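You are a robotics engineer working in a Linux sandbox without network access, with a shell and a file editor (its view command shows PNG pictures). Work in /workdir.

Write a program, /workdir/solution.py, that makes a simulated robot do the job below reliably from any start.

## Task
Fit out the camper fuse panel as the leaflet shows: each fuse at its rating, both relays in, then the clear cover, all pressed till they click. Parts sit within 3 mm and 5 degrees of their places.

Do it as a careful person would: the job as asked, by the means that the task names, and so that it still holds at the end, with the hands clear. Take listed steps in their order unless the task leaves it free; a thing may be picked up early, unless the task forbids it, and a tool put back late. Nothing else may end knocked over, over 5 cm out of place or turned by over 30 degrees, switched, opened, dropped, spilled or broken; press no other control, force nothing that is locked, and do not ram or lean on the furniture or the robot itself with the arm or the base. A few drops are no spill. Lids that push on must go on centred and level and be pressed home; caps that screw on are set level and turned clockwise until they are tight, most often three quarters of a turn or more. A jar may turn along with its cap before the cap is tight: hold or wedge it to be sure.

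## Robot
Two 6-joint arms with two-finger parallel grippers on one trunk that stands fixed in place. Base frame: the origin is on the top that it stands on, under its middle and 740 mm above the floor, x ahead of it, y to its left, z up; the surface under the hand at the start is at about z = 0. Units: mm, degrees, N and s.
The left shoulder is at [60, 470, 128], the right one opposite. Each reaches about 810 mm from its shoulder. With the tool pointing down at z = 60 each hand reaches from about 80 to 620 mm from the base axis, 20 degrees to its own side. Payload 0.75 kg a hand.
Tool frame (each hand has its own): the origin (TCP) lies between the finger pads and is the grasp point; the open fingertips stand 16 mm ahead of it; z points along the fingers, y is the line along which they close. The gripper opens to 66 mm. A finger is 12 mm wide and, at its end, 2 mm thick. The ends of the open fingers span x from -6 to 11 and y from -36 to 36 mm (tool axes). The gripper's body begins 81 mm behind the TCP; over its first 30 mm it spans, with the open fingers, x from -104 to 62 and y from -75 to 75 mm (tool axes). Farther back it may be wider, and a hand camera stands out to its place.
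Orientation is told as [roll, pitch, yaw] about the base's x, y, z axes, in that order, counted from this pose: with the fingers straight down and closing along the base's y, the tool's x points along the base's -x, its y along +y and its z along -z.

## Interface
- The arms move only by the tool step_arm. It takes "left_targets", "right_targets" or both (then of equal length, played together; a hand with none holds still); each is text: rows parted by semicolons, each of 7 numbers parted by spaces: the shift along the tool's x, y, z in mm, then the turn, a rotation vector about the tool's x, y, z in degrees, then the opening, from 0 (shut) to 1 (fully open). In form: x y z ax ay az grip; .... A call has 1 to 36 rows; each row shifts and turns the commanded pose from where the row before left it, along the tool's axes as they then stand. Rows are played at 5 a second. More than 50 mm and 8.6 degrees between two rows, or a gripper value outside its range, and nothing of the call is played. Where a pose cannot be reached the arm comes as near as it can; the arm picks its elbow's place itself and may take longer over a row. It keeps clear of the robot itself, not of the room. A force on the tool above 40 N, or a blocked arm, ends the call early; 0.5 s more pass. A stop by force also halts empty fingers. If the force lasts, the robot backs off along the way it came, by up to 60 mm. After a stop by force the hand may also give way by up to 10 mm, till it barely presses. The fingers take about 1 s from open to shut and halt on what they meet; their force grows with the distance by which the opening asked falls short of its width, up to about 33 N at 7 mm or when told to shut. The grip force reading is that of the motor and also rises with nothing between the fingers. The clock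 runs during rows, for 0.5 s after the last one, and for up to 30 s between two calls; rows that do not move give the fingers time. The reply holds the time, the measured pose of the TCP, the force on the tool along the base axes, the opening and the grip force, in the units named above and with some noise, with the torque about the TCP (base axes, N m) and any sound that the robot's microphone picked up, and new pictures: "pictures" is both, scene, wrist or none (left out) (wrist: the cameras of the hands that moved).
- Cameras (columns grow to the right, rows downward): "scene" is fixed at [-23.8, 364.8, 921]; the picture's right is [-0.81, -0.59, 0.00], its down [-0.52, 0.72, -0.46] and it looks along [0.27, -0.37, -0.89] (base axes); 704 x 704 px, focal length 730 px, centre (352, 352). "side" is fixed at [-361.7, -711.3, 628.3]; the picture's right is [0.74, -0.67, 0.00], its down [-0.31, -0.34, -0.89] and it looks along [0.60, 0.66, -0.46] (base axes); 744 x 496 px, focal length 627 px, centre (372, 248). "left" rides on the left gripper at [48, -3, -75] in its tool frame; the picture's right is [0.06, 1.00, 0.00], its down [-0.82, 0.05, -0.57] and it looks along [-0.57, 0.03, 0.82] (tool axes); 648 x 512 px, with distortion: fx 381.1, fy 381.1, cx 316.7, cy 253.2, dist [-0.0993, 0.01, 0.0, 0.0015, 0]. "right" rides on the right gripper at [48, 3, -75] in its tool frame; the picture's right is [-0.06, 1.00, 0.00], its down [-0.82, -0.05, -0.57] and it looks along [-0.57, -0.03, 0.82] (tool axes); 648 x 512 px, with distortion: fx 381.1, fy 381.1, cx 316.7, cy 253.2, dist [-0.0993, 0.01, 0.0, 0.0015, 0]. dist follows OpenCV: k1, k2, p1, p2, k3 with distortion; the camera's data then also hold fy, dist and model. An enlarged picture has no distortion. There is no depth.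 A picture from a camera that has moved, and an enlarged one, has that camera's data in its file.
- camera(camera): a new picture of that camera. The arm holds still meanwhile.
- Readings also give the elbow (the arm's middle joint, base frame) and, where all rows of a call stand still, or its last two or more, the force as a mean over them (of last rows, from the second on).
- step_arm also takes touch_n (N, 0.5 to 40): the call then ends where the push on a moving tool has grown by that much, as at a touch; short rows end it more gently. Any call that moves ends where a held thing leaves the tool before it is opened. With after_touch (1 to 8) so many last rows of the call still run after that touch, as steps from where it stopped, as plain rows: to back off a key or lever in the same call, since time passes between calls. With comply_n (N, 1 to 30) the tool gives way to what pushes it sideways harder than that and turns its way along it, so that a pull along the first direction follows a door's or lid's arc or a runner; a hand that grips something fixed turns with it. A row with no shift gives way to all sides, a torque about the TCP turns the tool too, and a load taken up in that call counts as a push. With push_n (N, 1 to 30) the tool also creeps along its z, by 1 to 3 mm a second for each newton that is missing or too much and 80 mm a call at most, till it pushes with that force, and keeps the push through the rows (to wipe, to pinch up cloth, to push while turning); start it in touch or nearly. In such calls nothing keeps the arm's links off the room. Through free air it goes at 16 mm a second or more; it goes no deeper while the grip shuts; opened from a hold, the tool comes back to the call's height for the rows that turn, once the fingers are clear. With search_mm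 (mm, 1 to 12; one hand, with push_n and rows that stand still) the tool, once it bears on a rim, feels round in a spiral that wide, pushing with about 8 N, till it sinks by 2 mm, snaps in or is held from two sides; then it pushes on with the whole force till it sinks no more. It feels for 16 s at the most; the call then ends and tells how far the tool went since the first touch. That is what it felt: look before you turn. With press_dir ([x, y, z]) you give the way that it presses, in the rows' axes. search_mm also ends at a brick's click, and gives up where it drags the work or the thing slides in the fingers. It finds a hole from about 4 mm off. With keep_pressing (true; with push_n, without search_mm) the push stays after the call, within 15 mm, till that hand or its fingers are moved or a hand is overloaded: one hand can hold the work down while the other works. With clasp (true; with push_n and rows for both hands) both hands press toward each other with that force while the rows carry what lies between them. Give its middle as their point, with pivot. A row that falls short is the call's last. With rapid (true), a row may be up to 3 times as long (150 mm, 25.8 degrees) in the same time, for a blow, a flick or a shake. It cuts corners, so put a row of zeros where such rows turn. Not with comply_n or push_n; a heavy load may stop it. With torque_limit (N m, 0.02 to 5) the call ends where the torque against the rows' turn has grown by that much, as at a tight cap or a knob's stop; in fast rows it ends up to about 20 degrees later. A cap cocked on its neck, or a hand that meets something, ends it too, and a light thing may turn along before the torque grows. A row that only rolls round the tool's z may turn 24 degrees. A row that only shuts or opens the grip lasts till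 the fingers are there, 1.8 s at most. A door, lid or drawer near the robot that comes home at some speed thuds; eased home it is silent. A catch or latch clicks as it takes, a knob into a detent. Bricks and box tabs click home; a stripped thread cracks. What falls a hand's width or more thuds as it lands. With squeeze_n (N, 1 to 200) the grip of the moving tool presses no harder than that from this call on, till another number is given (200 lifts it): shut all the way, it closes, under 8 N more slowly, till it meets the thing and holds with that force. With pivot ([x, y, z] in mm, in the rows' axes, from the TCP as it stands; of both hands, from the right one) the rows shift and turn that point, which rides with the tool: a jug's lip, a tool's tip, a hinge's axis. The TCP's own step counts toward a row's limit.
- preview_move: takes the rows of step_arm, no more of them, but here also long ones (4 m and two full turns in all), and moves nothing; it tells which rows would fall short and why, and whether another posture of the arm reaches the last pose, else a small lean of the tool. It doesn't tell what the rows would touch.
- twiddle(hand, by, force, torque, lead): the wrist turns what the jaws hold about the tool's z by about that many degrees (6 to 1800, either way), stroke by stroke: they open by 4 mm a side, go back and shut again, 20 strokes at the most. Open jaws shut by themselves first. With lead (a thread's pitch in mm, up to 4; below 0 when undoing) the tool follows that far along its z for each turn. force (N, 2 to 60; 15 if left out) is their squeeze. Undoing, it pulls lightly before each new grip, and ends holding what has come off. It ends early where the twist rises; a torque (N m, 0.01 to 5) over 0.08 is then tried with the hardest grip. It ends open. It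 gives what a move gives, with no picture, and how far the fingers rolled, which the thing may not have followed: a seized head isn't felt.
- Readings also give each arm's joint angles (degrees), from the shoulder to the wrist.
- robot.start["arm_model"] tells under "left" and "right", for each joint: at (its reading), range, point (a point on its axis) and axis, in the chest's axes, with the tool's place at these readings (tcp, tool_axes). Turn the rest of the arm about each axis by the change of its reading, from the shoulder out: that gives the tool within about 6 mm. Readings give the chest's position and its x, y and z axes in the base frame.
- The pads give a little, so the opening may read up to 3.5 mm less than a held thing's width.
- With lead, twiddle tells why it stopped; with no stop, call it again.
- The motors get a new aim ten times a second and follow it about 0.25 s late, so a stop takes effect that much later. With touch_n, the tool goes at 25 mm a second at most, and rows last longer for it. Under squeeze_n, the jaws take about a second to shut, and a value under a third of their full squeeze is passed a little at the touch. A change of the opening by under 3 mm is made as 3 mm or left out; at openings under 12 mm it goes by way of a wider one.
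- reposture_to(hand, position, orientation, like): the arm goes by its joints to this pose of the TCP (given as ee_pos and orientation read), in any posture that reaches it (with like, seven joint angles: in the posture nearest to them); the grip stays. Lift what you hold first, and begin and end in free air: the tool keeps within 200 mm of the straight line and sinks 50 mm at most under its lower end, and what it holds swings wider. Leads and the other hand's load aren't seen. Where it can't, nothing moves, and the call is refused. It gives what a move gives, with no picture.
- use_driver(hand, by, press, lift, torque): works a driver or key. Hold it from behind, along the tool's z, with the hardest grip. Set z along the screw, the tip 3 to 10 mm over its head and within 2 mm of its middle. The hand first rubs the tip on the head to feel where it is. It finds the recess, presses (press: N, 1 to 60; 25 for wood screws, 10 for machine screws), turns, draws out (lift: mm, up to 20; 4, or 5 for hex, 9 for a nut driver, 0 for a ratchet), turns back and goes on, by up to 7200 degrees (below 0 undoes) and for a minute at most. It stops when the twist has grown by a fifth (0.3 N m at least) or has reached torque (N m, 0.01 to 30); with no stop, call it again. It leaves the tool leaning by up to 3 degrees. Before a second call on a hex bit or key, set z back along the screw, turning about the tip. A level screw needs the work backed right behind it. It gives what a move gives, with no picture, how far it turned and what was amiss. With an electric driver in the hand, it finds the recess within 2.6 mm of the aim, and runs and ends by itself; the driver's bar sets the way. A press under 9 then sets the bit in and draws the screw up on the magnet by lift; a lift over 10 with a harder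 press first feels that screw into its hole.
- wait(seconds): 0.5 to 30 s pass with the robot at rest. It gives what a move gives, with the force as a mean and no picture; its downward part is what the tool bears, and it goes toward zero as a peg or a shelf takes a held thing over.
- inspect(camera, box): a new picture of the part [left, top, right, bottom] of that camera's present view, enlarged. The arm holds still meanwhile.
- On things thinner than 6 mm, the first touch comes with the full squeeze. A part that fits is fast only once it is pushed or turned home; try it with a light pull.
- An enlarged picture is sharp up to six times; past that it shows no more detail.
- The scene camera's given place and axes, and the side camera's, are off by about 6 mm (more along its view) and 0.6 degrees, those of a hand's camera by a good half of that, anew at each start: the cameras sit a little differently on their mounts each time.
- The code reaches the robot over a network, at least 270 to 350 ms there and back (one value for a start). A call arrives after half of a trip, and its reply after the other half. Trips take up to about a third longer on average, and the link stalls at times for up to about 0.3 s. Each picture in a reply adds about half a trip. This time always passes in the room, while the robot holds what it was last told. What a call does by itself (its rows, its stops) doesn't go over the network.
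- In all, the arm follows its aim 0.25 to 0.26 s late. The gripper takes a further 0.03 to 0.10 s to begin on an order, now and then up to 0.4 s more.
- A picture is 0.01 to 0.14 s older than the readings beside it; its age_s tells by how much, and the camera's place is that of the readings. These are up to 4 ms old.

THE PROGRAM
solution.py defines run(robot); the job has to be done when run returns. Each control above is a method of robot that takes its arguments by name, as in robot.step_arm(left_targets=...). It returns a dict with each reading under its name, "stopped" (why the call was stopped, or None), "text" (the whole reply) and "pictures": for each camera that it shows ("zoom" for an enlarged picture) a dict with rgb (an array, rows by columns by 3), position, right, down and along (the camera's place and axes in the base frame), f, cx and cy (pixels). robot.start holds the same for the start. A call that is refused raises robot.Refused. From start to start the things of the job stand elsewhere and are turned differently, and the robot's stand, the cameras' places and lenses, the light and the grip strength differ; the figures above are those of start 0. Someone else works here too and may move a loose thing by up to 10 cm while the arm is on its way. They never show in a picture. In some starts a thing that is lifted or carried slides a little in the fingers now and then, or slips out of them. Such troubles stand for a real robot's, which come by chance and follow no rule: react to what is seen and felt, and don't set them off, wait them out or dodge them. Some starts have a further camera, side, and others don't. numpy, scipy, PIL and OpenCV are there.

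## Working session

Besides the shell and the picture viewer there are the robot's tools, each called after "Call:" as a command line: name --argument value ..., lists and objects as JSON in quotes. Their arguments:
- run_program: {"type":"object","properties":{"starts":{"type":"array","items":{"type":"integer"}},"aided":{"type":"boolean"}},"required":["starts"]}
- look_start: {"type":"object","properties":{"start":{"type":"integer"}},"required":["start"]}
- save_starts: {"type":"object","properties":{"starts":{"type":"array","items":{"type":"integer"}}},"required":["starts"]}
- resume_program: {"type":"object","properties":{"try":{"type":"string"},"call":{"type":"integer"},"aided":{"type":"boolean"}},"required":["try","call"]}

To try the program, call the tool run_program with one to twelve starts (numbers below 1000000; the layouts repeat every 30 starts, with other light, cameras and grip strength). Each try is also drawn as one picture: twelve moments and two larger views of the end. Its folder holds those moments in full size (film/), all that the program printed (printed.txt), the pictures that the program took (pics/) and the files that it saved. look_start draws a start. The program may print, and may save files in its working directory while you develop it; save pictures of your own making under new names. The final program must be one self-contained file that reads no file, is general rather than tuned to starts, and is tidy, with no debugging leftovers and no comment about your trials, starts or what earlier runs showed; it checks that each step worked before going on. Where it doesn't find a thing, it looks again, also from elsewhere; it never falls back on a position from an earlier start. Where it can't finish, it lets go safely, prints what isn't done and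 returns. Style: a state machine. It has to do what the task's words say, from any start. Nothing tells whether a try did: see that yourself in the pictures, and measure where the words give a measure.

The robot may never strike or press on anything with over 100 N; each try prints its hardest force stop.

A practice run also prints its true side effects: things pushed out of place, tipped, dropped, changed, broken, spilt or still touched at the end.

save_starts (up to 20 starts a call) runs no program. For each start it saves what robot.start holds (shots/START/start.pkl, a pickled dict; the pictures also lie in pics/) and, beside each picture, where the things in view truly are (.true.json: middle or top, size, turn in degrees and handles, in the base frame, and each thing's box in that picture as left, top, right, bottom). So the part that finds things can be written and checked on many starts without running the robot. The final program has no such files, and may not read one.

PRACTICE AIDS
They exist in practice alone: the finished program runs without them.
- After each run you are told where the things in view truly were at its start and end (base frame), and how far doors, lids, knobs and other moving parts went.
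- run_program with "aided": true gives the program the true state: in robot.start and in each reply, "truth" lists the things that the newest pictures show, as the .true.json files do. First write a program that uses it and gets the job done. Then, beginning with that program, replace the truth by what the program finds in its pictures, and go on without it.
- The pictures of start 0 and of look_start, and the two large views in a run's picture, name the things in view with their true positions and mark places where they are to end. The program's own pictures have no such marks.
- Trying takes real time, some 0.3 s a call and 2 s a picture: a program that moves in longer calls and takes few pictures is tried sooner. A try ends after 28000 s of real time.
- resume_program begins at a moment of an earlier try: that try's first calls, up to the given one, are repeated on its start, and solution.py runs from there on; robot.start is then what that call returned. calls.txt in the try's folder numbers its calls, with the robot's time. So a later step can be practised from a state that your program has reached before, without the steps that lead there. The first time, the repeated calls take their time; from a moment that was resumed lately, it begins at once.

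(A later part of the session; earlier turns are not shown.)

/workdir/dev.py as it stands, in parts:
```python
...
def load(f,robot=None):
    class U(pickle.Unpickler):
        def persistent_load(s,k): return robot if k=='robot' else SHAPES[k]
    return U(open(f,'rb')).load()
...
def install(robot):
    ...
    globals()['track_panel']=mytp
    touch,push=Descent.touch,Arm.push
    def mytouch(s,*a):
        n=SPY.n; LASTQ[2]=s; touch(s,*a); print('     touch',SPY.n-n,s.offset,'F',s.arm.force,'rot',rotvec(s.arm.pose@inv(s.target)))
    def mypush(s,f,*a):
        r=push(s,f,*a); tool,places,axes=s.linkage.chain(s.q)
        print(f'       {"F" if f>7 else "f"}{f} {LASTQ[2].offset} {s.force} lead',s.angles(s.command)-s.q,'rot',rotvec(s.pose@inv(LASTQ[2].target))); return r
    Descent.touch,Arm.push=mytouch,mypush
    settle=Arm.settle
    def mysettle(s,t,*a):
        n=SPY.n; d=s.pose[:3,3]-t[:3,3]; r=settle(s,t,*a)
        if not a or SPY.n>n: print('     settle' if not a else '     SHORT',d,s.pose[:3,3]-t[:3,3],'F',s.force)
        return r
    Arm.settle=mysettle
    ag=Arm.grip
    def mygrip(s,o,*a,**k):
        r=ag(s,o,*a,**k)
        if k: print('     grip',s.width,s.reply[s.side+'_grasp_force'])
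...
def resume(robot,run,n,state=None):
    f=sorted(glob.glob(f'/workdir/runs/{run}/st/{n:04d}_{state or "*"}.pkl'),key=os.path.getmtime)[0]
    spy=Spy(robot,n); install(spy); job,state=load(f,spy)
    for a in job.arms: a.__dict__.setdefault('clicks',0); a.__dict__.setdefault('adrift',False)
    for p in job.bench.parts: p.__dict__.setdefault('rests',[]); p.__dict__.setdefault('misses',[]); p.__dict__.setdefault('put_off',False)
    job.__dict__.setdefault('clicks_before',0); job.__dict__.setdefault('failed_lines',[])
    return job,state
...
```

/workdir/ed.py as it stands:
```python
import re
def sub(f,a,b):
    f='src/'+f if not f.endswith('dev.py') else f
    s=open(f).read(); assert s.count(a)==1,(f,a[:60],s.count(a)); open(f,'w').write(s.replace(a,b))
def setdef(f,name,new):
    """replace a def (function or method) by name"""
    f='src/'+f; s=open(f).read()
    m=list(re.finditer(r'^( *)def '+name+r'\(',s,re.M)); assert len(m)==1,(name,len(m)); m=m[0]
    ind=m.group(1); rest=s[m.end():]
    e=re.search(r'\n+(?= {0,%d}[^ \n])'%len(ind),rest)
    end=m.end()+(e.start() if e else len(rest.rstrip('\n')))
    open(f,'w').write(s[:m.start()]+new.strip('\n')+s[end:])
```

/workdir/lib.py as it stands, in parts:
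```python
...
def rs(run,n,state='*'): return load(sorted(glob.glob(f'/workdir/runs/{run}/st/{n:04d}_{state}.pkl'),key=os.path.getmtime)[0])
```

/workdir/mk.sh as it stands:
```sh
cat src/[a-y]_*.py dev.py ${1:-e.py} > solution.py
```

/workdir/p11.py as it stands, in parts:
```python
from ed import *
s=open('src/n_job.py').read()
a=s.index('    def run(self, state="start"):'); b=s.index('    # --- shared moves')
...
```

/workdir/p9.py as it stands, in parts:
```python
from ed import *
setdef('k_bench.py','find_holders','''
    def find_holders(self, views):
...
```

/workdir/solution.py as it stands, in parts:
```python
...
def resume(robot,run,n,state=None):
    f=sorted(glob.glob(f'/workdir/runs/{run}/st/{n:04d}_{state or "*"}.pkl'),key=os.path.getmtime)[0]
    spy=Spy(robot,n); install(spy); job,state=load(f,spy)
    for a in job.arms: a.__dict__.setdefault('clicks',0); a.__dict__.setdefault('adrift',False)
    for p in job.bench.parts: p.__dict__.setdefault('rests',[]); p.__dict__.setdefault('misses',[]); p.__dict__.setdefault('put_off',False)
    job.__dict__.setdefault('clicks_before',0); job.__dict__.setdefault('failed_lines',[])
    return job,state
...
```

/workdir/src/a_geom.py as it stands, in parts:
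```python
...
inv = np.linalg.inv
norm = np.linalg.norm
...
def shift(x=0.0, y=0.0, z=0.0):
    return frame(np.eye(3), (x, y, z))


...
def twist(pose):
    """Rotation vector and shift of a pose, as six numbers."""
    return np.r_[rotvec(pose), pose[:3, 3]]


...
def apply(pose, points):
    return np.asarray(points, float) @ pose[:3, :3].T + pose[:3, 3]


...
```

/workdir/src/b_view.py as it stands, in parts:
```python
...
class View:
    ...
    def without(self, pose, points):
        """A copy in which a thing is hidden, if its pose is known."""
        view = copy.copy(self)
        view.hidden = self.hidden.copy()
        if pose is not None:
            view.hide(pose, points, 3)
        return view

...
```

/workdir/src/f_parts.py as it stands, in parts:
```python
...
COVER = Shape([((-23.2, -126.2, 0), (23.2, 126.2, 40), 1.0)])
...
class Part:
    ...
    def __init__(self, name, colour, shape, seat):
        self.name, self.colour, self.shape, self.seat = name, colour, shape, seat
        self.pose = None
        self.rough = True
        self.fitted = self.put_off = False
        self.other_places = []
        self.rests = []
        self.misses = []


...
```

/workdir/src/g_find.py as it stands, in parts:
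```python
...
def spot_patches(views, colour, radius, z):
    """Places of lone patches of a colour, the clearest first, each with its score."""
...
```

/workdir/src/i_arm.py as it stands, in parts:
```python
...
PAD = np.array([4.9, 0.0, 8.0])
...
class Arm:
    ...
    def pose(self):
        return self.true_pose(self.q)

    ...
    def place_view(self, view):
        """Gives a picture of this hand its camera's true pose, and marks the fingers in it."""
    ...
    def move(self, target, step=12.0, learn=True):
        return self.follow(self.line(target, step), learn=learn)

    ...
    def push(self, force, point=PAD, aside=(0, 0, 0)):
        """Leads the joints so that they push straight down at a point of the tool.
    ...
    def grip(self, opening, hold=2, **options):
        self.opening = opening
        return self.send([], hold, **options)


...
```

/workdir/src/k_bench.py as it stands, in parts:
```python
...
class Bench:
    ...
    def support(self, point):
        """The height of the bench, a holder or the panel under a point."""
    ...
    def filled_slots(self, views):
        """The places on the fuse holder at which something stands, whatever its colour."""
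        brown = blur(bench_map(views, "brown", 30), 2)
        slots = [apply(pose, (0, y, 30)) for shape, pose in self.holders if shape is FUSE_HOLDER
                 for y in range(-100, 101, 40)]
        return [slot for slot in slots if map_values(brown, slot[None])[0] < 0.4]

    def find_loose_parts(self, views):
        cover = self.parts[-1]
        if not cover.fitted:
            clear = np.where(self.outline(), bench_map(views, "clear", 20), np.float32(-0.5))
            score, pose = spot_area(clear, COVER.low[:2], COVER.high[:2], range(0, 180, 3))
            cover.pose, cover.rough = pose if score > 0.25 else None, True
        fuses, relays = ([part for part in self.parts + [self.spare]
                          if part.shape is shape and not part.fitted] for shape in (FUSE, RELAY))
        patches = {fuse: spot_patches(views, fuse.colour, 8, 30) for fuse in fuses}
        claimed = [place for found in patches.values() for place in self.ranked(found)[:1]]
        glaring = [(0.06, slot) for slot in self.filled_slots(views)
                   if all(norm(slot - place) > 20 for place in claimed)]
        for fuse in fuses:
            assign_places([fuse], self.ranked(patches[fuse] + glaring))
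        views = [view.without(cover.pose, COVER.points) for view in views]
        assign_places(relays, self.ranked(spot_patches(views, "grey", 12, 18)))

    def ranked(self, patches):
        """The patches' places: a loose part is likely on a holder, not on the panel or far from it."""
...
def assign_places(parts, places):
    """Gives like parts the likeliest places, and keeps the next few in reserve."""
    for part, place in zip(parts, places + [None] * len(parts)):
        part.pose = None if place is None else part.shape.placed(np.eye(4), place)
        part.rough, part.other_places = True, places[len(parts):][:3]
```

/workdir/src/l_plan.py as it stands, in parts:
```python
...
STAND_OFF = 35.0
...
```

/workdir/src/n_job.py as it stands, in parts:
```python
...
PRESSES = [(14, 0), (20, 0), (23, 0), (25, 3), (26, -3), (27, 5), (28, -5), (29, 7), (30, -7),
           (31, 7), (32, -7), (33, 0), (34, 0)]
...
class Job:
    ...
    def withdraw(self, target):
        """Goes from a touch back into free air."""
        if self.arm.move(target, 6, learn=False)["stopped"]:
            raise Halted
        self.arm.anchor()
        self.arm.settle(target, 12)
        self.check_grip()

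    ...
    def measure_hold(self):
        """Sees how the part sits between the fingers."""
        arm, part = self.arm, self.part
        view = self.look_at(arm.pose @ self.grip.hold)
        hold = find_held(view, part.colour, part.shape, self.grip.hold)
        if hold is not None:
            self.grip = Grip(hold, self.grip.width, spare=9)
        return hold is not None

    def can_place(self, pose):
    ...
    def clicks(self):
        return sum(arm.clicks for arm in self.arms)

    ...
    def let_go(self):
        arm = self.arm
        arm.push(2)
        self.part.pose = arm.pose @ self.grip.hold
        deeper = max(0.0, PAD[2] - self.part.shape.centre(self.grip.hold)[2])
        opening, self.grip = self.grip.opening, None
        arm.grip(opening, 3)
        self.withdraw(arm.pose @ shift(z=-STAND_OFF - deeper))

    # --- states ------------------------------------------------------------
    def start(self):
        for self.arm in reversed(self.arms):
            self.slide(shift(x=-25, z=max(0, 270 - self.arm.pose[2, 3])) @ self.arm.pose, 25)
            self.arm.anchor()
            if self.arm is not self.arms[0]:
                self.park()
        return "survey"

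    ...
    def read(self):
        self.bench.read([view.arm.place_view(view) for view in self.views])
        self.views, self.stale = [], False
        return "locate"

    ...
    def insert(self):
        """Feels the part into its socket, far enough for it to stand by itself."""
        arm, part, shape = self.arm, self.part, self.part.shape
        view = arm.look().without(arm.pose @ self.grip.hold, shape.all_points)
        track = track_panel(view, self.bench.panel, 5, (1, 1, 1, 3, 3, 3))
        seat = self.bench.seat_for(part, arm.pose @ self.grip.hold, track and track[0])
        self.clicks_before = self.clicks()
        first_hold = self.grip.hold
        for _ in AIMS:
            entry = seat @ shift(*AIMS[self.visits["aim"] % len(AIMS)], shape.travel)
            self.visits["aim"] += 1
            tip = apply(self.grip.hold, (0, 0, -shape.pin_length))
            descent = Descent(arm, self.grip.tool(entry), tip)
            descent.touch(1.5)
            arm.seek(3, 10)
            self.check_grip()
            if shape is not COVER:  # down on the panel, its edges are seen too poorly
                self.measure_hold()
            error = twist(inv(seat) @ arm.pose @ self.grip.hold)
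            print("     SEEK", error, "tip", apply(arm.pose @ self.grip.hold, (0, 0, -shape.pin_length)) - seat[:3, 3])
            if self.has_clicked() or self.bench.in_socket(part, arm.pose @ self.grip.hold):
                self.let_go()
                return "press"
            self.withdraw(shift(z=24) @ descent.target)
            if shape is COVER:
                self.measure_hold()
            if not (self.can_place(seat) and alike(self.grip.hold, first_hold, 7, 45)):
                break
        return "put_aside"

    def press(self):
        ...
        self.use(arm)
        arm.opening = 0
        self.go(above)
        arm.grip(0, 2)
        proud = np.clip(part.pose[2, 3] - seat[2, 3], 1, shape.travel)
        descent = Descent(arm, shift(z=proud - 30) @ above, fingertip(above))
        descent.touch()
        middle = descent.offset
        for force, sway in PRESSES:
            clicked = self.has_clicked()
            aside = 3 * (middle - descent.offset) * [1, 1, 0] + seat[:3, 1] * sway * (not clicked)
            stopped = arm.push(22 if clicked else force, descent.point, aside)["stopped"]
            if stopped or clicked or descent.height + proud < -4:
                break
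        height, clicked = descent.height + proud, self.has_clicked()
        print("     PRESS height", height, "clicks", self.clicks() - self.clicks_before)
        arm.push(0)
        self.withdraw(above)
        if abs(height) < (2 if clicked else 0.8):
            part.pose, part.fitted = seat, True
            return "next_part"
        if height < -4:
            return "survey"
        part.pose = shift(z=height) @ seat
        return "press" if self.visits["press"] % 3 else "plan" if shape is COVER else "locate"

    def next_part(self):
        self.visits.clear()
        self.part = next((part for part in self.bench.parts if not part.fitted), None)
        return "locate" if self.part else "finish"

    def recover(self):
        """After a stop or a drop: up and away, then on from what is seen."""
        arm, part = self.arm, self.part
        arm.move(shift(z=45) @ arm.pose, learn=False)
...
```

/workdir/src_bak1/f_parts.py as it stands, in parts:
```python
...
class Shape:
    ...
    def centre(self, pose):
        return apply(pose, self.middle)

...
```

```bash
cd /workdir && cat > p12.py <<'E'
from ed import *
sub('k_bench.py','''        claimed = [place for found in patches.values() for place in self.ranked(found)[:1]]
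        glaring = [(0.06, slot) for slot in self.filled_slots(views)
                   if all(norm(slot - place) > 20 for place in claimed)]
        for fuse in fuses:
            assign_places([fuse], self.ranked(patches[fuse] + glaring))
        views = [view.without(cover.pose, COVER.points) for view in views]
        assign_places(relays, self.ranked(spot_patches(views, "grey", 12, 18)))
''','''        glaring = [(0.06, slot) for slot in self.filled_slots(views)]
        views = [view.without(cover.pose, COVER.points) for view in views]
        glaring += [(0.05 * score, place) for score, place in spot_patches(views, "white", 8, 4)
                    if score > 0.4 and self.support(place) == 0]
        assign_places(relays, self.ranked(spot_patches(views, "grey", 12, 18)))
        claimed = [place for found in patches.values() for place in self.ranked(found)[:1]]
        claimed += [relay.pose[:3, 3] for relay in relays if relay.pose is not None]
        glaring = [(score, place) for score, place in glaring
                   if all(norm((place - other)[:2]) > 20 for other in claimed)]
        for fuse in fuses:
            assign_places([fuse], self.ranked(patches[fuse] + glaring))
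''')
sub('n_job.py','''        deeper = max(0.0, PAD[2] - self.part.shape.centre(self.grip.hold)[2])
        opening, self.grip = self.grip.opening, None
        arm.grip(opening, 3)
        self.withdraw(arm.pose @ shift(z=-STAND_OFF - deeper))
''','''        deeper = max(0.0, (self.part.shape.centre(self.part.pose) - apply(arm.pose, PAD))[2])
        opening, self.grip = self.grip.opening, None
        arm.grip(opening, 3)
        self.withdraw(shift(z=STAND_OFF + deeper) @ arm.pose)
''')
sub('f_parts.py','self.fitted = self.put_off = False','self.fitted = self.put_off = self.knocked = False')
sub('n_job.py','''        if abs(height) < (2 if clicked else 0.8):
            part.pose, part.fitted = seat, True
            return "next_part"
''','''        part.fitted, part.knocked = abs(height) < (2 if clicked or part.fitted else 0.8), False
        if part.fitted:
            part.pose = seat
            return "next_part"
''')
sub('n_job.py','''        self.visits.clear()
        self.part = next((part for part in self.bench.parts if not part.fitted), None)
        return "locate" if self.part else "finish"
''','''        self.visits.clear()
        self.clicks_before = self.clicks()
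        self.part = next((part for part in self.bench.parts if part.knocked or not part.fitted), None)
        if self.part is None:
            return "finish"
        return "press" if self.part.knocked else "locate"
''')
sub('n_job.py','''        arm, part = self.arm, self.part
        arm.move(shift(z=45) @ arm.pose, learn=False)
''','''        arm, part = self.arm, self.part
        if arm.reply["stopped"] and part.shape is not COVER:
            for other in self.bench.parts:
                if other.fitted and norm(other.shape.centre(other.pose) - apply(arm.pose, PAD)) < 60:
                    other.knocked = True
        arm.move(shift(z=45) @ arm.pose, learn=False)
''')
sub('n_job.py','''            error = twist(inv(seat) @ arm.pose @ self.grip.hold)
            print("     SEEK", error, "tip", apply(arm.pose @ self.grip.hold, (0, 0, -shape.pin_length)) - seat[:3, 3])
''','')
sub('n_job.py','''        print("     PRESS height", height, "clicks", self.clicks() - self.clicks_before)
''','')
E
PYTHONPATH=. python p12.py && cat sm.py e_drop.py && grep -n "stopped" /workdir/start0/*.json 2>/dev/null | head -2; python - <<'E'
import pickle
s=pickle.load(open('/workdir/shots/0/start.pkl','rb')); print(s.keys(), s.get('stopped','MISSING'))
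E
```

```text
import sys,re,os
import glob
for r in [os.path.basename(x) for a in sys.argv[1:] for x in sorted(glob.glob('runs/'+a+('' if '_' in a else '_*')))]:
    print('==',r); out=[]; line=''; F='F0'
    for l in open(f'runs/{r}/log.txt' if os.path.exists(f'runs/{r}/log.txt') else f'runs/{r}/printed.txt'):
        l=l.rstrip()
        m=re.match(r'\[(\d+)\] t=(\d+) (\w+) (.*?) ?(left|right)?$',l)
        if m:
            if m[3]=='next_part': out.append(line); line=''; continue
            if not line: line=f'{m[4]} t={m[2]}:'
            if m[3] not in('plan','carry','read'): line+=f' {m[3][:3].upper()}{m[1]}'
        elif 'find_part' in l or 'fit_cover' in l or 'find_cover' in l: line+=' q'+re.search(r'q=(\S+)',l)[1][1:]
        elif 'find_again' in l and 'None' in l: line+=' !again'
        elif 'find_held' in l:
            v=re.search(r'\[(.*)\]',l)
            if not v: line+=' !held'
            else:
                v=[float(x) for x in v[1].split()]; a=max(map(abs,v[:3])); b=max(map(abs,v[3:]))
                if a>4 or b>2.5: line+=f' slip({a:.0f}d,{b:.0f}mm)'
        elif l.strip().startswith('plan '): w=l.split(); line+=f' {w[1][0]}{w[2]}>{w[4]}/{w[8]}'+('' if 'final' in l else 'S')
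        elif 'SHORT' in l: line+=' short'
        elif '####' in l: line+=' '+l.strip()
        elif 'SEEK' in l: v=[float(x) for x in re.findall(r'-?\d+\.\d*',l)]; line+=f' seek({v[6]:.1f},{v[7]:.1f},z{v[5]:.1f})'
        elif 'PRESS' in l: w=l.split(); line+=f' h{float(w[2]):.1f}/{F}'; F='F0'
        elif re.match(r'\s+F\d',l): F=max(F,l.split()[0],key=lambda x:int(x[1:]))
        elif 'EXC' in l or 'REFUSED' in l or 'Not done' in l or 'Error' in l: line+=' <<'+l.strip()[:90]+'>>'
        elif '!!' in l:
            for k,t in(('snap','snap'),('pop','POP'),('thud','THUD'),('passed its limit','STOP'),('blocked','BLOCK'),('left the','LOST'),('repo','repo'),('as much as','t/o')):
                if k in l.replace('stopped','') : line+=' '+t
    out.append(line); print('\n'.join(out))
def run(robot):
    spy=Spy(robot); install(spy); job=Job(spy)
    rng=np.random.default_rng(int(abs(robot.start['left_ee_pos'][0]*10+robot.start['right_ee_pos'][1]*1000)))
    todo={p.name:rng.uniform(0.05,0.95) for p in job.bench.parts if rng.random()<0.4}
    follow=Arm.follow; carry=Job.carry; flag=[None]
    def mycarry(s):
        flag[0]=todo.pop(s.part.name,None)
        try: return carry(s)
        finally: flag[0]=None
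    def myfollow(s,path,hold=1,learn=True):
        if flag[0] is not None and len(path)>3:
            k=max(1,int(len(path)*flag[0])); flag[0]=None
            follow(s,path[:k],0); print('#### DROP',s.pose[:3,3].round())
            s.grip(min(66,s.width+8),3); s.grip(0,1)
            raise Halted
        return follow(s,path,hold,learn)
    Job.carry=mycarry; Arm.follow=myfollow
    def finish(s,old=Job.finish):
        if s.part is None: return old(s)
        print('#### GAVE UP',s.part.name)
        if s.grip: old(s)
        s.part.fitted=True; s.part.pose=s.bench.panel@s.part.seat
        return 'next_part'
    Job.finish=finish
    job.run()
dict_keys(['stopped', 'text', 't', 'left_ee_pos', 'left_orientation', 'left_force', 'left_moment', 'left_grip_width', 'left_grasp_force', 'left_joint angles', 'left_elbow', 'right_ee_pos', 'right_orientation', 'right_force', 'right_moment', 'right_grip_width', 'right_grasp_force', 'right_joint angles', 'right_elbow', 'chest position', 'chest axes', 'pictures', 'arm_model']) None
```

```bash
cd /workdir && cat > p12.py <<'E'
from ed import *
sub('n_job.py','(2 if clicked or part.fitted else 0.8)','(2 if clicked or part.knocked else 0.8)')
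sub('n_job.py','''        return "press" if self.part.knocked else "locate"
''','''        self.part.fitted = False
        return "press" if self.part.knocked else "locate"
''')
s=open('dev.py').read()
s=s.replace('''        r=push(s,f,*a); tool,places''','''        if f==0: L=sys._getframe(1).f_locals; print('     PRESS height',L['height'],'clicked',L['clicked'])
        r=push(s,f,*a); tool,places''')
s=s.replace('''    settle=Arm.settle
''','''    hc=Job.has_clicked
    def myhc(s):
        fr=sys._getframe(1)
        if fr.f_code.co_name=='insert':
            seat=fr.f_locals['seat']; P=s.arm.pose@s.grip.hold
            print('     SEEK',twist(inv(seat)@P),'tip',apply(P,(0,0,-s.part.shape.pin_length))-seat[:3,3])
        return hc(s)
    Job.has_clicked=myhc
    settle=Arm.settle
''')
s=s.replace("p.__dict__.setdefault('put_off',False)","p.__dict__.setdefault('put_off',False); p.__dict__.setdefault('knocked',False)")
open('dev.py','w').write(s)
E
PYTHONPATH=. python p12.py && cat > t80.py <<'E'
from lib import *
import glob
for run,n in [('052_start45',263),('052_start45',288),('052_start46',352)]+[(os.path.basename(d),int(os.path.basename(sorted(glob.glob(d+'/st/*_read.pkl'))[0])[:4])) for d in sorted(glob.glob('runs/050_*'))]:
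    j,s=rs(run,n,'read'); b=j.bench
    V=[v.arm.place_view(v) for v in j.views]
    t=time.time(); b.read(V)
    print(run,'%.1f'%(time.time()-t),[(p.colour[:3],None if p.pose is None else tuple(int(x) for x in p.pose[:2,3]),len(p.other_places)) for p in b.parts+[b.spare] if not p.fitted])
E
python t80.py; cat e1.py | head -30
```

```text
052_start45 4.9 [('ora', (105, 117), 1), ('red', (237, 35), 1), ('gre', (157, -97), 3), ('gre', (272, 20), 3), ('cle', (317, -317), 0), ('pur', (192, 165), 1)]
052_start45 5.8 [('ora', (105, 117), 1), ('red', (237, 17), 2), ('gre', (157, -100), 3), ('gre', (275, 20), 3), ('cle', (317, -322), 0), ('pur', (195, 165), 2)]
052_start46 5.2 [('yel', (160, -47), 3), ('blu', (317, 205), 2), ('ora', (257, 100), 1), ('gre', (177, -52), 3), ('gre', (170, -117), 3), ('cle', (357, -405), 0), ('pur', (277, 135), 1)]
050_start23 8.8 [('gre', (242, -2), 0), ('red', (222, -35), 0), ('yel', (297, 105), 3), ('blu', (322, 140), 1), ('ora', (265, 30), 1), ('gre', (235, -112), 3), ('gre', (132, -222), 3), ('cle', (365, -362), 0), ('pur', (277, 72), 0)]
050_start26 9.1 [('gre', (157, 22), 2), ('red', (152, -15), 2), ('yel', (137, 145), 3), ('blu', (134, 181), 2), ('ora', (152, 62), 2), ('gre', (337, -132), 3), ('gre', (317, 40), 3), ('cle', (322, -330), 0), ('pur', (137, 102), 2)]
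050_start27 9.6 [('gre', (157, 15), 2), ('red', (165, -27), 2), ('yel', (155, 137), 3), ('blu', (152, 177), 3), ('ora', (152, 52), 2), ('gre', (342, -120), 3), ('gre', (287, 47), 3), ('cle', (422, -285), 0), ('pur', (162, 92), 2)]
050_start28 9.7 [('gre', (202, -5), 1), ('red', (185, -42), 1), ('yel', (227, 112), 3), ('blu', (237, 147), 2), ('ora', (212, 32), 2), ('gre', (195, -115), 3), ('gre', (330, -42), 3), ('cle', (330, -340), 0), ('pur', (220, 70), 1)]
050_start60 10.3 [('gre', (145, -20), 0), ('red', (145, -57), 0), ('yel', (125, 100), 3), ('blu', (117, 137), 3), ('ora', (137, 20), 1), ('gre', (277, -160), 3), ('gre', (230, 25), 3), ('cle', (332, -375), 0), ('pur', (135, 57), 0)]
050_start61 9.1 [('gre', (272, 0), 0), ('red', (265, -37), 0), ('yel', (285, 122), 3), ('blu', (290, 160), 1), ('ora', (280, 42), 0), ('gre', (162, -110), 3), ('gre', (152, -37), 3), ('cle', (415, -392), 0), ('pur', (285, 77), 0)]
050_start63 9.2 [('gre', (242, 60), 1), ('red', (237, 20), 1), ('yel', (242, 180), 3), ('blu', (247, 220), 3), ('ora', (242, 100), 1), ('gre', (160, -50), 3), ('gre', (280, -220), 3), ('cle', (437, -397), 0), ('pur', (242, 140), 1)]
050_start64 9.0 [('gre', (190, -10), 2), ('red', (167, -42), 2), ('yel', (242, 100), 3), ('blu', (260, 132), 3), ('ora', (197, 27), 3), ('gre', (170, -170), 3), ('gre', (260, 147), 3), ('cle', (362, -345), 0), ('pur', (227, 60), 2)]
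050_start66 10.4 [('gre', (197, -10), 1), ('red', (202, -50), 1), ('yel', (157, 102), 3), ('blu', (147, 140), 3), ('ora', (185, 27), 1), ('gre', (145, -120), 3), ('gre', (207, -282), 3), ('cle', (392, -405), 0), ('pur', (170, 65), 1)]
050_start67 9.8 [('gre', (272, -12), 1), ('red', (257, -47), 1), ('yel', (307, 105), 3), ('blu', (315, 142), 2), ('ora', (285, 27), 2), ('gre', (335, -157), 3), ('gre', (160, -92), 3), ('cle', (400, -365), 0), ('pur', (290, 65), 1)]
050_start69 10.2 [('gre', (210, -22), 0), ('red', (202, -62), 0), ('yel', (230, 95), 3), ('blu', (237, 135), 1), ('ora', (217, 17), 0), ('gre', (302, -60), 3), ('gre', (345, -280), 3), ('cle', (447, -410), 0), ('pur', (227, 52), 0)]
050_start72 11.3 [('gre', (287, 40), 0), ('red', (282, 2), 0), ('yel', (322, 155), 3), ('blu', (335, 195), 1), ('ora', (300, 80), 1), ('gre', (190, -182), 3), ('gre', (277, -285), 3), ('cle', (482, -307), 0), ('pur', (307, 117), 0)]
def run(robot):
    k=int(os.environ.get('X',0))
    job,state=resume(robot,RUN,N,'plan')
    part=job.part; job.visits.clear(); job.visits['survey']=1
    while state not in('done','next_part'):
        job.visits[state]+=1
        if job.visits[state]>MOST_VISITS.get(state,20): break
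        state=job.step(state)
```

```bash
cd /workdir && cat > e2.py <<'E'
def run(robot):
    job,state=resume(robot,'052_start45',263,'read')
    old=Job.next_part; once=[]
    def np_(s):
        if not once:
            once.append(1)
            for p in s.bench.parts:
                if p.fitted and p.colour in('blue','green'): p.knocked=True
        return old(s)
    Job.next_part=np_
    job.run(state)
E
sh mk.sh e2.py && python -c "import ast;ast.parse(open('solution.py').read())"; head -3 runs/052_start45/calls.txt
```

```text
1 1.6 s step_arm
2 2.7 s reposture_to
3 8.2 s step_arm
```

Call:
resume_program --try "052_start45" --call 263 --aided true

```text
start 45: the program ran to its end; ended at 1596 s after 444 calls; force stops 1, the hardest at 40 N; side effects: none; picture: runs/053_start45/film.png
truly, at the start (base frame, mm): blue blade fuse middle [199.0, 241.0, 24.0], turned -93.0 degrees; yellow blade fuse middle [196.0, 202.0, 24.0], turned -93.0 degrees; orange blade fuse middle [192.0, 122.0, 24.0], turned -93.0 degrees; green blade fuse middle [190.0, 82.0, 24.0], turned -93.0 degrees; red blade fuse middle [188.0, 42.0, 24.0], turned -93.0 degrees; cube relay middle [155.0, -101.0, 14.0], turned 162.0 degrees; cube relay middle [276.0, 9.0, 14.0], turned -93.0 degrees; clear fuse cover middle [319.0, -329.0, 20.0], turned 3.0 degrees; relay holder middle [225.0, -125.0, 10.0], turned -90.0 degrees; leaflet middle [506.0, -26.0, 133.0], turned -84.0 degrees; purple blade fuse middle [194.0, 162.0, 24.0], turned -93.0 degrees; fuse holder middle [193.0, 142.0, 10.0], turned -93.0 degrees; padlock middle [640.0, 470.0, 8.0], turned -50.0 degrees
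truly, at the end (base frame, mm): blue blade fuse middle [350.0, -40.0, 34.0], turned 90.0 degrees; yellow blade fuse middle [350.0, -9.0, 34.0], turned 90.0 degrees; orange blade fuse middle [350.0, -71.0, 35.0], turned 90.0 degrees; green blade fuse middle [350.0, 53.0, 34.0], turned -90.0 degrees; red blade fuse middle [350.0, 22.0, 34.0], turned 90.0 degrees; cube relay middle [350.0, -110.0, 37.0], turned -91.0 degrees; cube relay middle [350.0, -150.0, 38.0], turned -90.0 degrees; clear fuse cover middle [350.0, -50.0, 42.0], turned -90.0 degrees; safety goggles middle [620.0, -550.0, 37.0], turned -76.0 degrees; purple blade fuse middle [194.0, 162.0, 24.0], turned -93.0 degrees; padlock middle [640.0, 470.0, 8.0], turned -50.0 degrees; fuse holder middle [193.0, 142.0, 10.0], turned -93.0 degrees
```

```bash
cd /workdir && python sm.py 053; grep -n -B8 -A6 "passed its limit" runs/053_start45/log.txt | cut -c1-250
```

```text
== 053_start45
40 A fuse t=0: LOC263 q.67 l0>0/4.3S PIC265 slip(4d,2mm) SET280 LOC290 q.75 r45>-45/3.2 PIC292 short INS309 seek(-0.7,1.6,z6.0) short PRE323 snap h0.5/F25
30 A fuse t=798: PRE340 STOP h1.0/F31
60 A fuse t=832: PRE362 h0.1/F34
50 A fuse t=871: LOC388 q.66 SUR390 LOC410 q.82 DRA412 LOC428 q.71 l45>-45/16.4S PIC430 short SET445 LOC456 q.89 r20>20/5.7S PIC458 short SET474 LOC485 q.82 r-35>55/2.7 PIC487 INS502 t/o slip(10d,2mm) seek(1.8,-0.8,z3.7) PRE517 short snap h-0.4/F25
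first relay t=1227: LOC542 q.76 r45>-45/2.5 PIC544 INS557 seek(-0.1,1.7,z5.7) PRE568 snap h0.2/F25
second relay t=1321: LOC584 q.67 l0>0/5.2S PIC586 short SET601 LOC612 q.76 r-35>55/3.1 PIC614 short INS630 t/o seek(1.9,1.5,z2.3) PRE644 snap h1.1/F22
cover t=1504: LOC666 q.90 r0>0/0.0 PIC668 q.93 INS679 snap seek(0.6,2.7,z-1.0) PRE689 h0.4/F22
 t=1587: FIN706 LEA706
54-       F20 [ 0.18 -1.19 -0.48] [ 3.3  4.2 15.9] lead [ 0.08  2.13  1.05 -0.13  0.72 -0.12] rot [ 0.18 -0.3  -0.18]
55-       F23 [ 0.18 -1.15 -0.43] [ 7.8 12.5 25.4] lead [ 0.14  2.98  1.34 -0.41  0.72 -0.04] rot [ 0.29 -0.21 -0.15]
56-       F25 [ 0.21 -1.07 -0.46] [-2.7 -7.  19. ] lead [ 0.29  3.27  1.12  0.03  0.51 -0.25] rot [ 0.28 -0.3  -0.19]
57-       F26 [ 0.18 -1.25 -0.43] [ 5.1  8.  26.5] lead [ 0.15  3.85  1.57 -0.61  1.12 -0.08] rot [ 0.29 -0.21 -0.16]
58-       F27 [ 0.18 -1.15 -0.43] [ 0.5 -2.8 27.6] lead [ 0.44  4.14  1.51  0.05  0.23 -0.18] rot [ 0.29 -0.21 -0.15]
59-       F28 [ 0.16 -1.44 -0.42] [ 2.1  0.6 25.6] lead [ 0.15  4.14  1.52 -0.74  1.42 -0.19] rot [ 0.29 -0.11 -0.22]
60-       F29 [ 0.13 -1.09 -0.34] [-1.3 -5.5 27.1] lead [ 0.51  4.56  1.77 -0.08 -0.08  0.01] rot [ 0.39  0.07 -0.16]
61-       F30 [ 0.38 -1.8  -0.14] [-1.1 -1.8 23.7] lead [ 0.15  4.74  2.03 -0.9   1.58 -0.19] rot [ 0.29  0.17 -0.21]
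62:   !! 360 step ['stopped in row 3 (right hand): the force on the tool passed its limit at 40 N (the readings are from']
63-       F31 [ 0.59 -0.32 -0.05] [-1.3 -1.  -0.2] lead [0. 0. 0. 0. 0. 0.] rot [ 0.68  0.17 -0.34]
64-     PRESS height 0.9503432979339692 clicked False
65-       f0 [ 0.53 -0.33 -0.05] [3.6 5.3 1.5] lead [ 0.06 -0.11  0.24 -0.05 -0.15 -0.16] rot [ 0.59  0.27 -0.29]
66-[362] t=832 next_part 30 A fuse right
67-[362] t=832 press 60 A fuse right
68-     touch 9 [ 0.27 -0.68 -0.83] F [ 3.4  7.4 10. ] rot [ 0.94 -0.43 -0.05]
```

```bash
cd /workdir && cat > p12.py <<'E'
from ed import *
sub('n_job.py','for force, sway in PRESSES:','for force, sway in PRESSES[:6] if part.knocked else PRESSES:')
E
PYTHONPATH=. python p12.py; cat src/a_geom.py src/b_view.py src/c_panel.py
```

```text
import collections
import copy
import functools
import itertools

import cv2
import numpy as np
from scipy.ndimage import binary_fill_holes
from scipy.optimize import least_squares
from scipy.spatial.transform import Rotation

# ---------------------------------------------------------------------------
# Poses: 4 x 4 matrices, in mm and degrees
# ---------------------------------------------------------------------------
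inv = np.linalg.inv
norm = np.linalg.norm
TOOL_DOWN = np.diag([-1.0, 1.0, -1.0])
UP = np.array([0.0, 0.0, 1.0])


def rot(vector):
    return Rotation.from_rotvec(np.radians(vector)).as_matrix()


def rotvec(matrix):
    return np.degrees(Rotation.from_matrix(matrix[:3, :3]).as_rotvec())


def frame(turn=(0, 0, 0), shift=(0, 0, 0)):
    """The pose with this turn (a rotation vector or a matrix) and this shift."""
    pose = np.eye(4)
    pose[:3, :3] = turn if np.ndim(turn) == 2 else rot(turn)
    pose[:3, 3] = shift
    return pose


def shift(x=0.0, y=0.0, z=0.0):
    return frame(np.eye(3), (x, y, z))


def flat(x, y, yaw, z=0.0):
    """The pose of something that stands level."""
    return frame((0, 0, yaw), (x, y, z))


def twist(pose):
    """Rotation vector and shift of a pose, as six numbers."""
    return np.r_[rotvec(pose), pose[:3, 3]]


def untwist(six):
    return frame(six[:3], six[3:6])


def apply(pose, points):
    return np.asarray(points, float) @ pose[:3, :3].T + pose[:3, 3]


def yaw_of(pose):
    return np.degrees(np.arctan2(pose[1, 0], pose[0, 0]))


def wrap(angle, period=360.0):
    return (angle + period / 2) % period - period / 2


def angle_between(a, b):
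    return np.degrees(np.arctan2(norm(np.cross(a, b)), a @ b))


def alike(a, b, distance, angle):
    return norm((a - b)[:3, 3]) < distance and norm(rotvec(inv(a) @ b)) < angle


def between(a, b, share):
    return a @ untwist(twist(inv(a) @ b) * share)


# ---------------------------------------------------------------------------
# Pictures, and fitting the edges of a known shape to them
# ---------------------------------------------------------------------------
class View:
    """One picture with its lens; `pose` is where its camera is believed to be."""

    def __init__(self, picture):
        self.rgb = picture["rgb"].astype(np.float32)
        self.grey = self.rgb.mean(axis=2)
        self.size = np.array(self.grey.shape[::-1])
        self.focal = np.array([picture["f"], picture.get("fy", picture["f"])], float)
        self.centre = np.array([picture["cx"], picture["cy"]], float) - 0.5
        self.dist = np.array(picture.get("dist", np.zeros(5)), float)
        axes = np.c_[picture["right"], picture["down"], picture["along"]]
        self.told = frame(Rotation.from_matrix(axes).as_matrix(), picture["position"])
        self.pose = self.told
        self.hidden = np.zeros(self.grey.shape, np.uint8)

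    def project(self, points):
        """Pixels of points that are given in the camera's axes."""
        xy = points[..., :2] / np.maximum(points[..., 2:], 1.0)
        if self.dist.any():
            k1, k2, p1, p2, k3 = self.dist
            x, y = xy[..., 0], xy[..., 1]
            r2 = np.minimum(x * x + y * y, 2.0)
            gain = 1 + r2 * (k1 + r2 * (k2 + r2 * k3))
            xy = np.stack([x * gain + 2 * p1 * x * y + p2 * (r2 + 2 * x * x),
                           y * gain + 2 * p2 * x * y + p1 * (r2 + 2 * y * y)], -1)
        return xy * self.focal + self.centre

    def pixels(self, pose, points):
        """Pixels of the points of a thing with this pose in the room."""
        return self.project(apply(inv(self.pose) @ pose, points))

    def rays(self, pixels):
        pixels = (np.asarray(pixels, float) - self.centre) / self.focal
        xy = cv2.undistortPoints(pixels.reshape(-1, 1, 2), np.eye(3), self.dist)[:, 0]
        return np.c_[xy, np.ones(len(xy))]

    def ground(self, pixels, z):
        """Where the rays through these pixels meet the level z."""
        rays = self.rays(pixels) @ self.pose[:3, :3].T
        eye = self.pose[:3, 3]
        return eye + rays * ((z - eye[2]) / np.minimum(rays[:, 2:], -0.05))

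    def shows(self, pixels, margin=2):
        inside = ((pixels >= margin) & (pixels <= self.size - 1 - margin)).all(-1)
        at = np.clip(np.rint(pixels), 0, self.size - 1).astype(int)
        return inside & (self.hidden[at[..., 1], at[..., 0]] == 0)

    def hide(self, pose, points, margin=0):
        """Marks the hull of these points as something that blocks the view."""
        points = apply(inv(self.pose) @ pose, points)
        shares = np.linspace(0, 0.5, 9)[:, None, None, None]
        points = (points + shares * (points[:, None] - points)).reshape(-1, 3)
        points = points[(points[:, 2] > 5) & (norm(points[:, :2], axis=1) < 1.9 * points[:, 2])]
        if len(points) > 2:
            outline = cv2.convexHull(np.rint(self.project(points)).astype(np.int32))
            cv2.fillConvexPoly(self.hidden, outline, 1)
            cv2.polylines(self.hidden, [outline], True, 1, int(2 * margin) + 1)

    def without(self, pose, points):
        """A copy in which a thing is hidden, if its pose is known."""
        view = copy.copy(self)
        view.hidden = self.hidden.copy()
        if pose is not None:
            view.hide(pose, points, 3)
        return view

    def plan(self, image, pose, xs, ys, z):
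        """The level z of a thing as seen from straight above, and what of it is shown."""
        x, y = np.meshgrid(xs, ys, indexing="ij")
        pixels = self.pixels(pose, np.stack([x, y, np.full_like(x, z)], -1))
        return sample(image, pixels), self.shows(pixels)


def sample(image, pixels):
    pixels = np.asarray(pixels, np.float32)
    grid = pixels if pixels.ndim == 3 else pixels.reshape(-1, 1, 2)
    values = cv2.remap(image, grid, None, cv2.INTER_LINEAR, borderMode=cv2.BORDER_REPLICATE)
    return values.reshape(pixels.shape[:-1] + image.shape[2:])


def blur(image, sigma):
    return cv2.GaussianBlur(image, (0, 0), sigma)


def corners(low, high):
    return np.array(list(itertools.product(*zip(low, high))), float)


def peak_offset(before, at, after):
    """Where the parabola through three samples peaks, from the middle one."""
    return np.clip(0.5 * (before - after) / np.minimum(before - 2 * at + after, -1e-9), -0.5, 0.5)


def outline_points(polygon, spacing, trim=1.0):
    """Points along a closed polygon, and the direction of the side at each."""
    points, directions = [], []
    for a, b in zip(polygon, np.roll(polygon, -1, axis=0)):
        length = norm(b - a)
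        steps = np.linspace(trim, length - trim, max(2, int(length / spacing)))
        points.append(a + np.outer(steps, (b - a) / length))
        directions.append(np.tile((b - a) / length, (len(steps), 1)))
    return np.vstack(points), np.vstack(directions)


def cross_profiles(view, image, pose, points, directions, reach, middle=None):
    """The picture's values across the model's edges; the normals point away from `middle`."""
    pixels = view.pixels(pose, points)
    along = view.pixels(pose, points + 0.1 * directions) - pixels
    along /= np.maximum(norm(along, axis=1, keepdims=True), 1e-9)
    normals = along[:, ::-1] * [1, -1]
    if middle is not None:
        normals *= np.sign(((pixels - view.pixels(pose, middle)) * normals).sum(1))[:, None]
    grid = pixels[:, None] + np.arange(-reach, reach + 1)[:, None] * normals[:, None]
    values = sum(sample(image, grid + side * along[:, None]) for side in (-1.5, 0, 1.5)) / 3
    return pixels, normals, values, view.shows(grid)


def best_steps(strength, shown, least):
    """Offset of the strongest step in each profile (near ones preferred), and if it counts."""
    count = strength.shape[1]
    offsets = np.arange(count) - (count - 1) / 2
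    usable = shown[:, :-2] & shown[:, 2:]
    best = (strength * usable * (1 - 0.4 * (offsets / offsets[-1]) ** 2)).argmax(1)
    at = np.clip(best, 1, count - 2)
    row = np.arange(len(at))
    good = (best == at) & (strength[row, at] > least) & usable[row, at - 1] & usable[row, at + 1]
    return offsets[at] + peak_offset(*(strength[row, at + k] for k in (-1, 0, 1))), good


def solve_pose(view, pose, points, targets, normals, prior, sigma, noise, weights=1.0):
    """Moves a pose till its points lie on the targets along the normals, held by a prior."""
    sigma = np.asarray(sigma, float)
    for _ in range(4):
        def misfit(six):
            return ((view.pixels(pose @ untwist(six), points) - targets) * normals).sum(1) / noise
        error = misfit(np.zeros(6))
        slope = np.stack([(misfit(step) - error) / 1e-3 for step in 1e-3 * np.eye(6)], 1)
        trust = weights / (1 + (error / 2) ** 2)
        firmness = slope.T @ (slope * trust[:, None]) + np.diag(sigma ** -2)
        pull = slope.T @ (trust * error) + twist(inv(prior) @ pose) / sigma ** 2
        pose = pose @ untwist(-np.linalg.solve(firmness, pull))
    error = ((view.pixels(pose, points) - targets) * normals).sum(1)
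    return pose, error, firmness


# ---------------------------------------------------------------------------
# The panel. Its axes: x to the terminals, y toward the first fuse, z up from the bench
# ---------------------------------------------------------------------------
DECK_Z = 29.0
LABEL_Z = 21.0
PITCH = 31.0
FUSE_Y = [103.0 - PITCH * i for i in range(5)]
RELAY_Y = [-60.0, -100.0]
LABEL = np.array([(x, y, LABEL_Z) for x, y in
                  ((-40.6, -125.1), (-25.5, -125.1), (-25.5, 125.1), (-40.6, 125.1))])
SLOT_SIZES = [(10.7, 3.8), (9.1, 3.8), (3.8, 9.1)]
RELAY_PINS = [(1.0, 8.4, 1), (1.0, -8.4, 1), (-7.8, 0.0, 1), (9.0, 0.0, 2)]
SLOTS = [(x, y, 0) for y in FUSE_Y for x in (-8.35, 8.35)]
SLOTS += [(x, y + dy, kind) for y in RELAY_Y for x, dy, kind in RELAY_PINS]
BLOOM = 0.25  # pixels by which white spreads into black
SLOT_POINTS = np.array([(x, y, DECK_Z) for x, y, _ in SLOTS])


def slot_template(size, scale, softness):
    """The light rim of a slot, as seen from above."""
    x, y = (np.arange(-n, n + 1) / scale for n in ((np.array(size) / 2 + 1.3) * scale).astype(int))

    def fill(inset):
        return np.outer(*(np.clip((s / 2 - inset - abs(v)) * scale + 0.5, 0, 1)
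                          for s, v in zip(size, (x, y))))
    return blur((fill(0) - fill(0.85)).astype(np.float32), softness * scale)


def find_slots(view, pose, reach, scale):
    """Each slot's match with its rim, over a square of this reach round its expected place."""
    steps = int(reach * scale)
    mm_per_pixel = norm((inv(view.pose) @ pose)[:3, 3]) / view.focal[0]
    templates = [slot_template(size, scale, max(0.3, 0.8 * mm_per_pixel)) for size in SLOT_SIZES]
    maps = []
    for x, y, kind in SLOTS:
        template = templates[kind]
        xs, ys = (np.arange(-n, n + 1) / scale for n in np.array(template.shape) // 2 + steps)
        patch, shown = view.plan(view.grey, pose, x + xs, y + ys, DECK_Z)
        match = cv2.matchTemplate(patch, template, cv2.TM_CCOEFF_NORMED)
        contrast = cv2.matchTemplate(patch, template - template.mean(), cv2.TM_CCORR)
        contrast /= template.var() * template.size
        lost = cv2.matchTemplate((~shown).astype(np.float32), np.ones_like(template), cv2.TM_CCORR)
        maps.append(np.where((lost < 0.5) & (contrast > 25), match, 0))
    return np.array(maps)


def vote_panel(view, guess, reach):
    """The guess shifted, turned and drawn nearer or farther, so that most slots match."""
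    maps = np.maximum(find_slots(view, guess, reach, 2) - 0.3, 0)
    maps = [cv2.dilate(m, np.ones((5, 5))) + 0.2 * m for m in maps]
    steps = (np.arange(len(maps[0])) - len(maps[0]) // 2) / 2
    doubt = 0.015 * np.hypot(steps[:, None], steps)
    turns = min(7, int(reach / 5))
    best = (-np.inf,)
    for yaw, zoom in itertools.product(range(-turns, turns + 1), range(-turns, turns + 1, 2)):
        moved = apply(flat(0, 0, yaw), SLOT_POINTS) * (1 + zoom / 100) - SLOT_POINTS
        votes = sum(np.roll(m, np.rint(-2 * way[:2]).astype(int), (0, 1)) for m, way in zip(maps, moved))
        votes = votes - doubt - 0.03 * np.hypot(yaw, zoom)
        r, c = np.unravel_index(votes.argmax(), votes.shape)
        best = max(best, (votes[r, c], steps[r], steps[c], yaw, zoom))
    _, x, y, yaw, zoom = best
    pose = guess @ flat(x, y, yaw)
    return shift(*((view.pose[:3, 3] - apply(pose, DECK_Z * UP)) * zoom / (100 + zoom))) @ pose


def track_panel(view, guess, reach, sigma):
    """The panel's pose from a guess within `reach`; with it the slots seen and the firmness."""
    pose = vote_panel(view, guess, reach)
    edge_points, edge_directions = outline_points(LABEL, 5.0, 2.0)
    pixels_per_mm = view.focal[0] / norm((inv(view.pose) @ pose)[:3, 3])
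    for span, scale, least in ((3.5, 3, 0.55), (3.5, 3, 0.6), (1.5, 5, 0.65), (0.8, 6, 0.7)):
        seen, targets = [], []
        for i, match in enumerate(find_slots(view, pose, span, scale)):
            r, c = np.array(np.unravel_index(match[1:-1, 1:-1].argmax(),
                                             np.array(match.shape) - 2)) + 1
            if match[r, c] > least and match[r - 1:r + 2, c - 1:c + 2].min() > 0:
                offset = np.array([r + peak_offset(*match[r - 1:r + 2, c]),
                                   c + peak_offset(*match[r, c - 1:c + 2])]) - len(match) // 2
                seen.append(i)
                targets.append(view.pixels(pose, SLOT_POINTS[i] + np.r_[offset / scale, 0]))
        pixels, normals, values, shown = cross_profiles(
            view, view.grey, pose, edge_points, edge_directions,
            int(max(4, 0.8 * span * pixels_per_mm)), LABEL.mean(0))
        offsets, good = best_steps(values[:, :-2] - values[:, 2:], shown, 35)
        if len(seen) < 2 or good.sum() < 8:
            return None
        points = np.vstack([np.repeat(SLOT_POINTS[seen], 2, axis=0), edge_points[good]])
        targets = np.vstack([np.repeat(targets, 2, axis=0),
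                             (pixels + (offsets[:, None] - BLOOM) * normals)[good]])
        normals = np.vstack([np.tile(np.eye(2), (len(seen), 1)), normals[good]])
        weights = np.r_[np.ones(2 * len(seen)), np.full(good.sum(), 0.3)]
        pose, error, firmness = solve_pose(view, pose, points, targets, normals, guess, sigma,
                                           0.25 * span, weights)
    if np.median(abs(error)) > 0.5 or np.median(abs(error[:2 * len(seen)])) > 0.6:
        return None
    return pose, seen, firmness


def pick_out_panel(view, guess, reach):
    """Tracks the panel from a poor guess, telling its row from the row shifted by a socket."""
    rough = vote_panel(view, guess, reach)
    found = {}
    for sockets in (0, -1, 1):
        track = track_panel(view, rough @ shift(y=sockets * PITCH), 10, (8, 8, 8, 30, 30, 30))
        if track is not None:
            missing = view.shows(view.pixels(track[0], SLOT_POINTS), 12)
            missing[track[1]] = False
            found[round((inv(rough) @ track[0])[1, 3] / PITCH)] = (len(track[1]) - missing.sum(), track)
    found = sorted(found.values(), key=lambda item: -item[0]) + [(0, None)] * 2
    return found[0][1] if found[0][0] >= max(5, found[1][0] + 2) else None


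def panel_guess(view):
    """The panel's rough pose anywhere on the bench, by its white strip on a black body; or None."""
    cell = 2.0
    light = np.log(blur(view.rgb.min(axis=2), 0.7) + 15)
    x, y = np.meshgrid(np.arange(-44, 27, cell), np.arange(-134, 135, cell), indexing="ij")
    strip = (x > LABEL[0, 0]) & (x < LABEL[1, 0]) & (abs(y) < LABEL[2, 1])
    template = blur(strip.astype(np.float32), 0.7)
    xs, ys = np.arange(-260, 261, cell), np.arange(-460, 461, cell)
    best = (0.35, None)
    for yaw in range(-60, 61, 2):
        grid = flat(330, -50, yaw)
        image, shown = view.plan(light, grid, xs, ys, LABEL_Z)
        image[~shown] = np.median(light)
        match = cv2.matchTemplate(image, template, cv2.TM_CCOEFF_NORMED)
        contrast = cv2.matchTemplate(image, template - template.mean(), cv2.TM_CCORR)
        match *= np.clip(contrast / (template.var() * template.size), 0, 1)
        r, c = np.unravel_index(match.argmax(), match.shape)
        if match[r, c] > best[0]:
            best = (match[r, c], grid @ shift(xs[r] - x[0, 0], ys[c] - y[0, 0]))
    return best[1]
```

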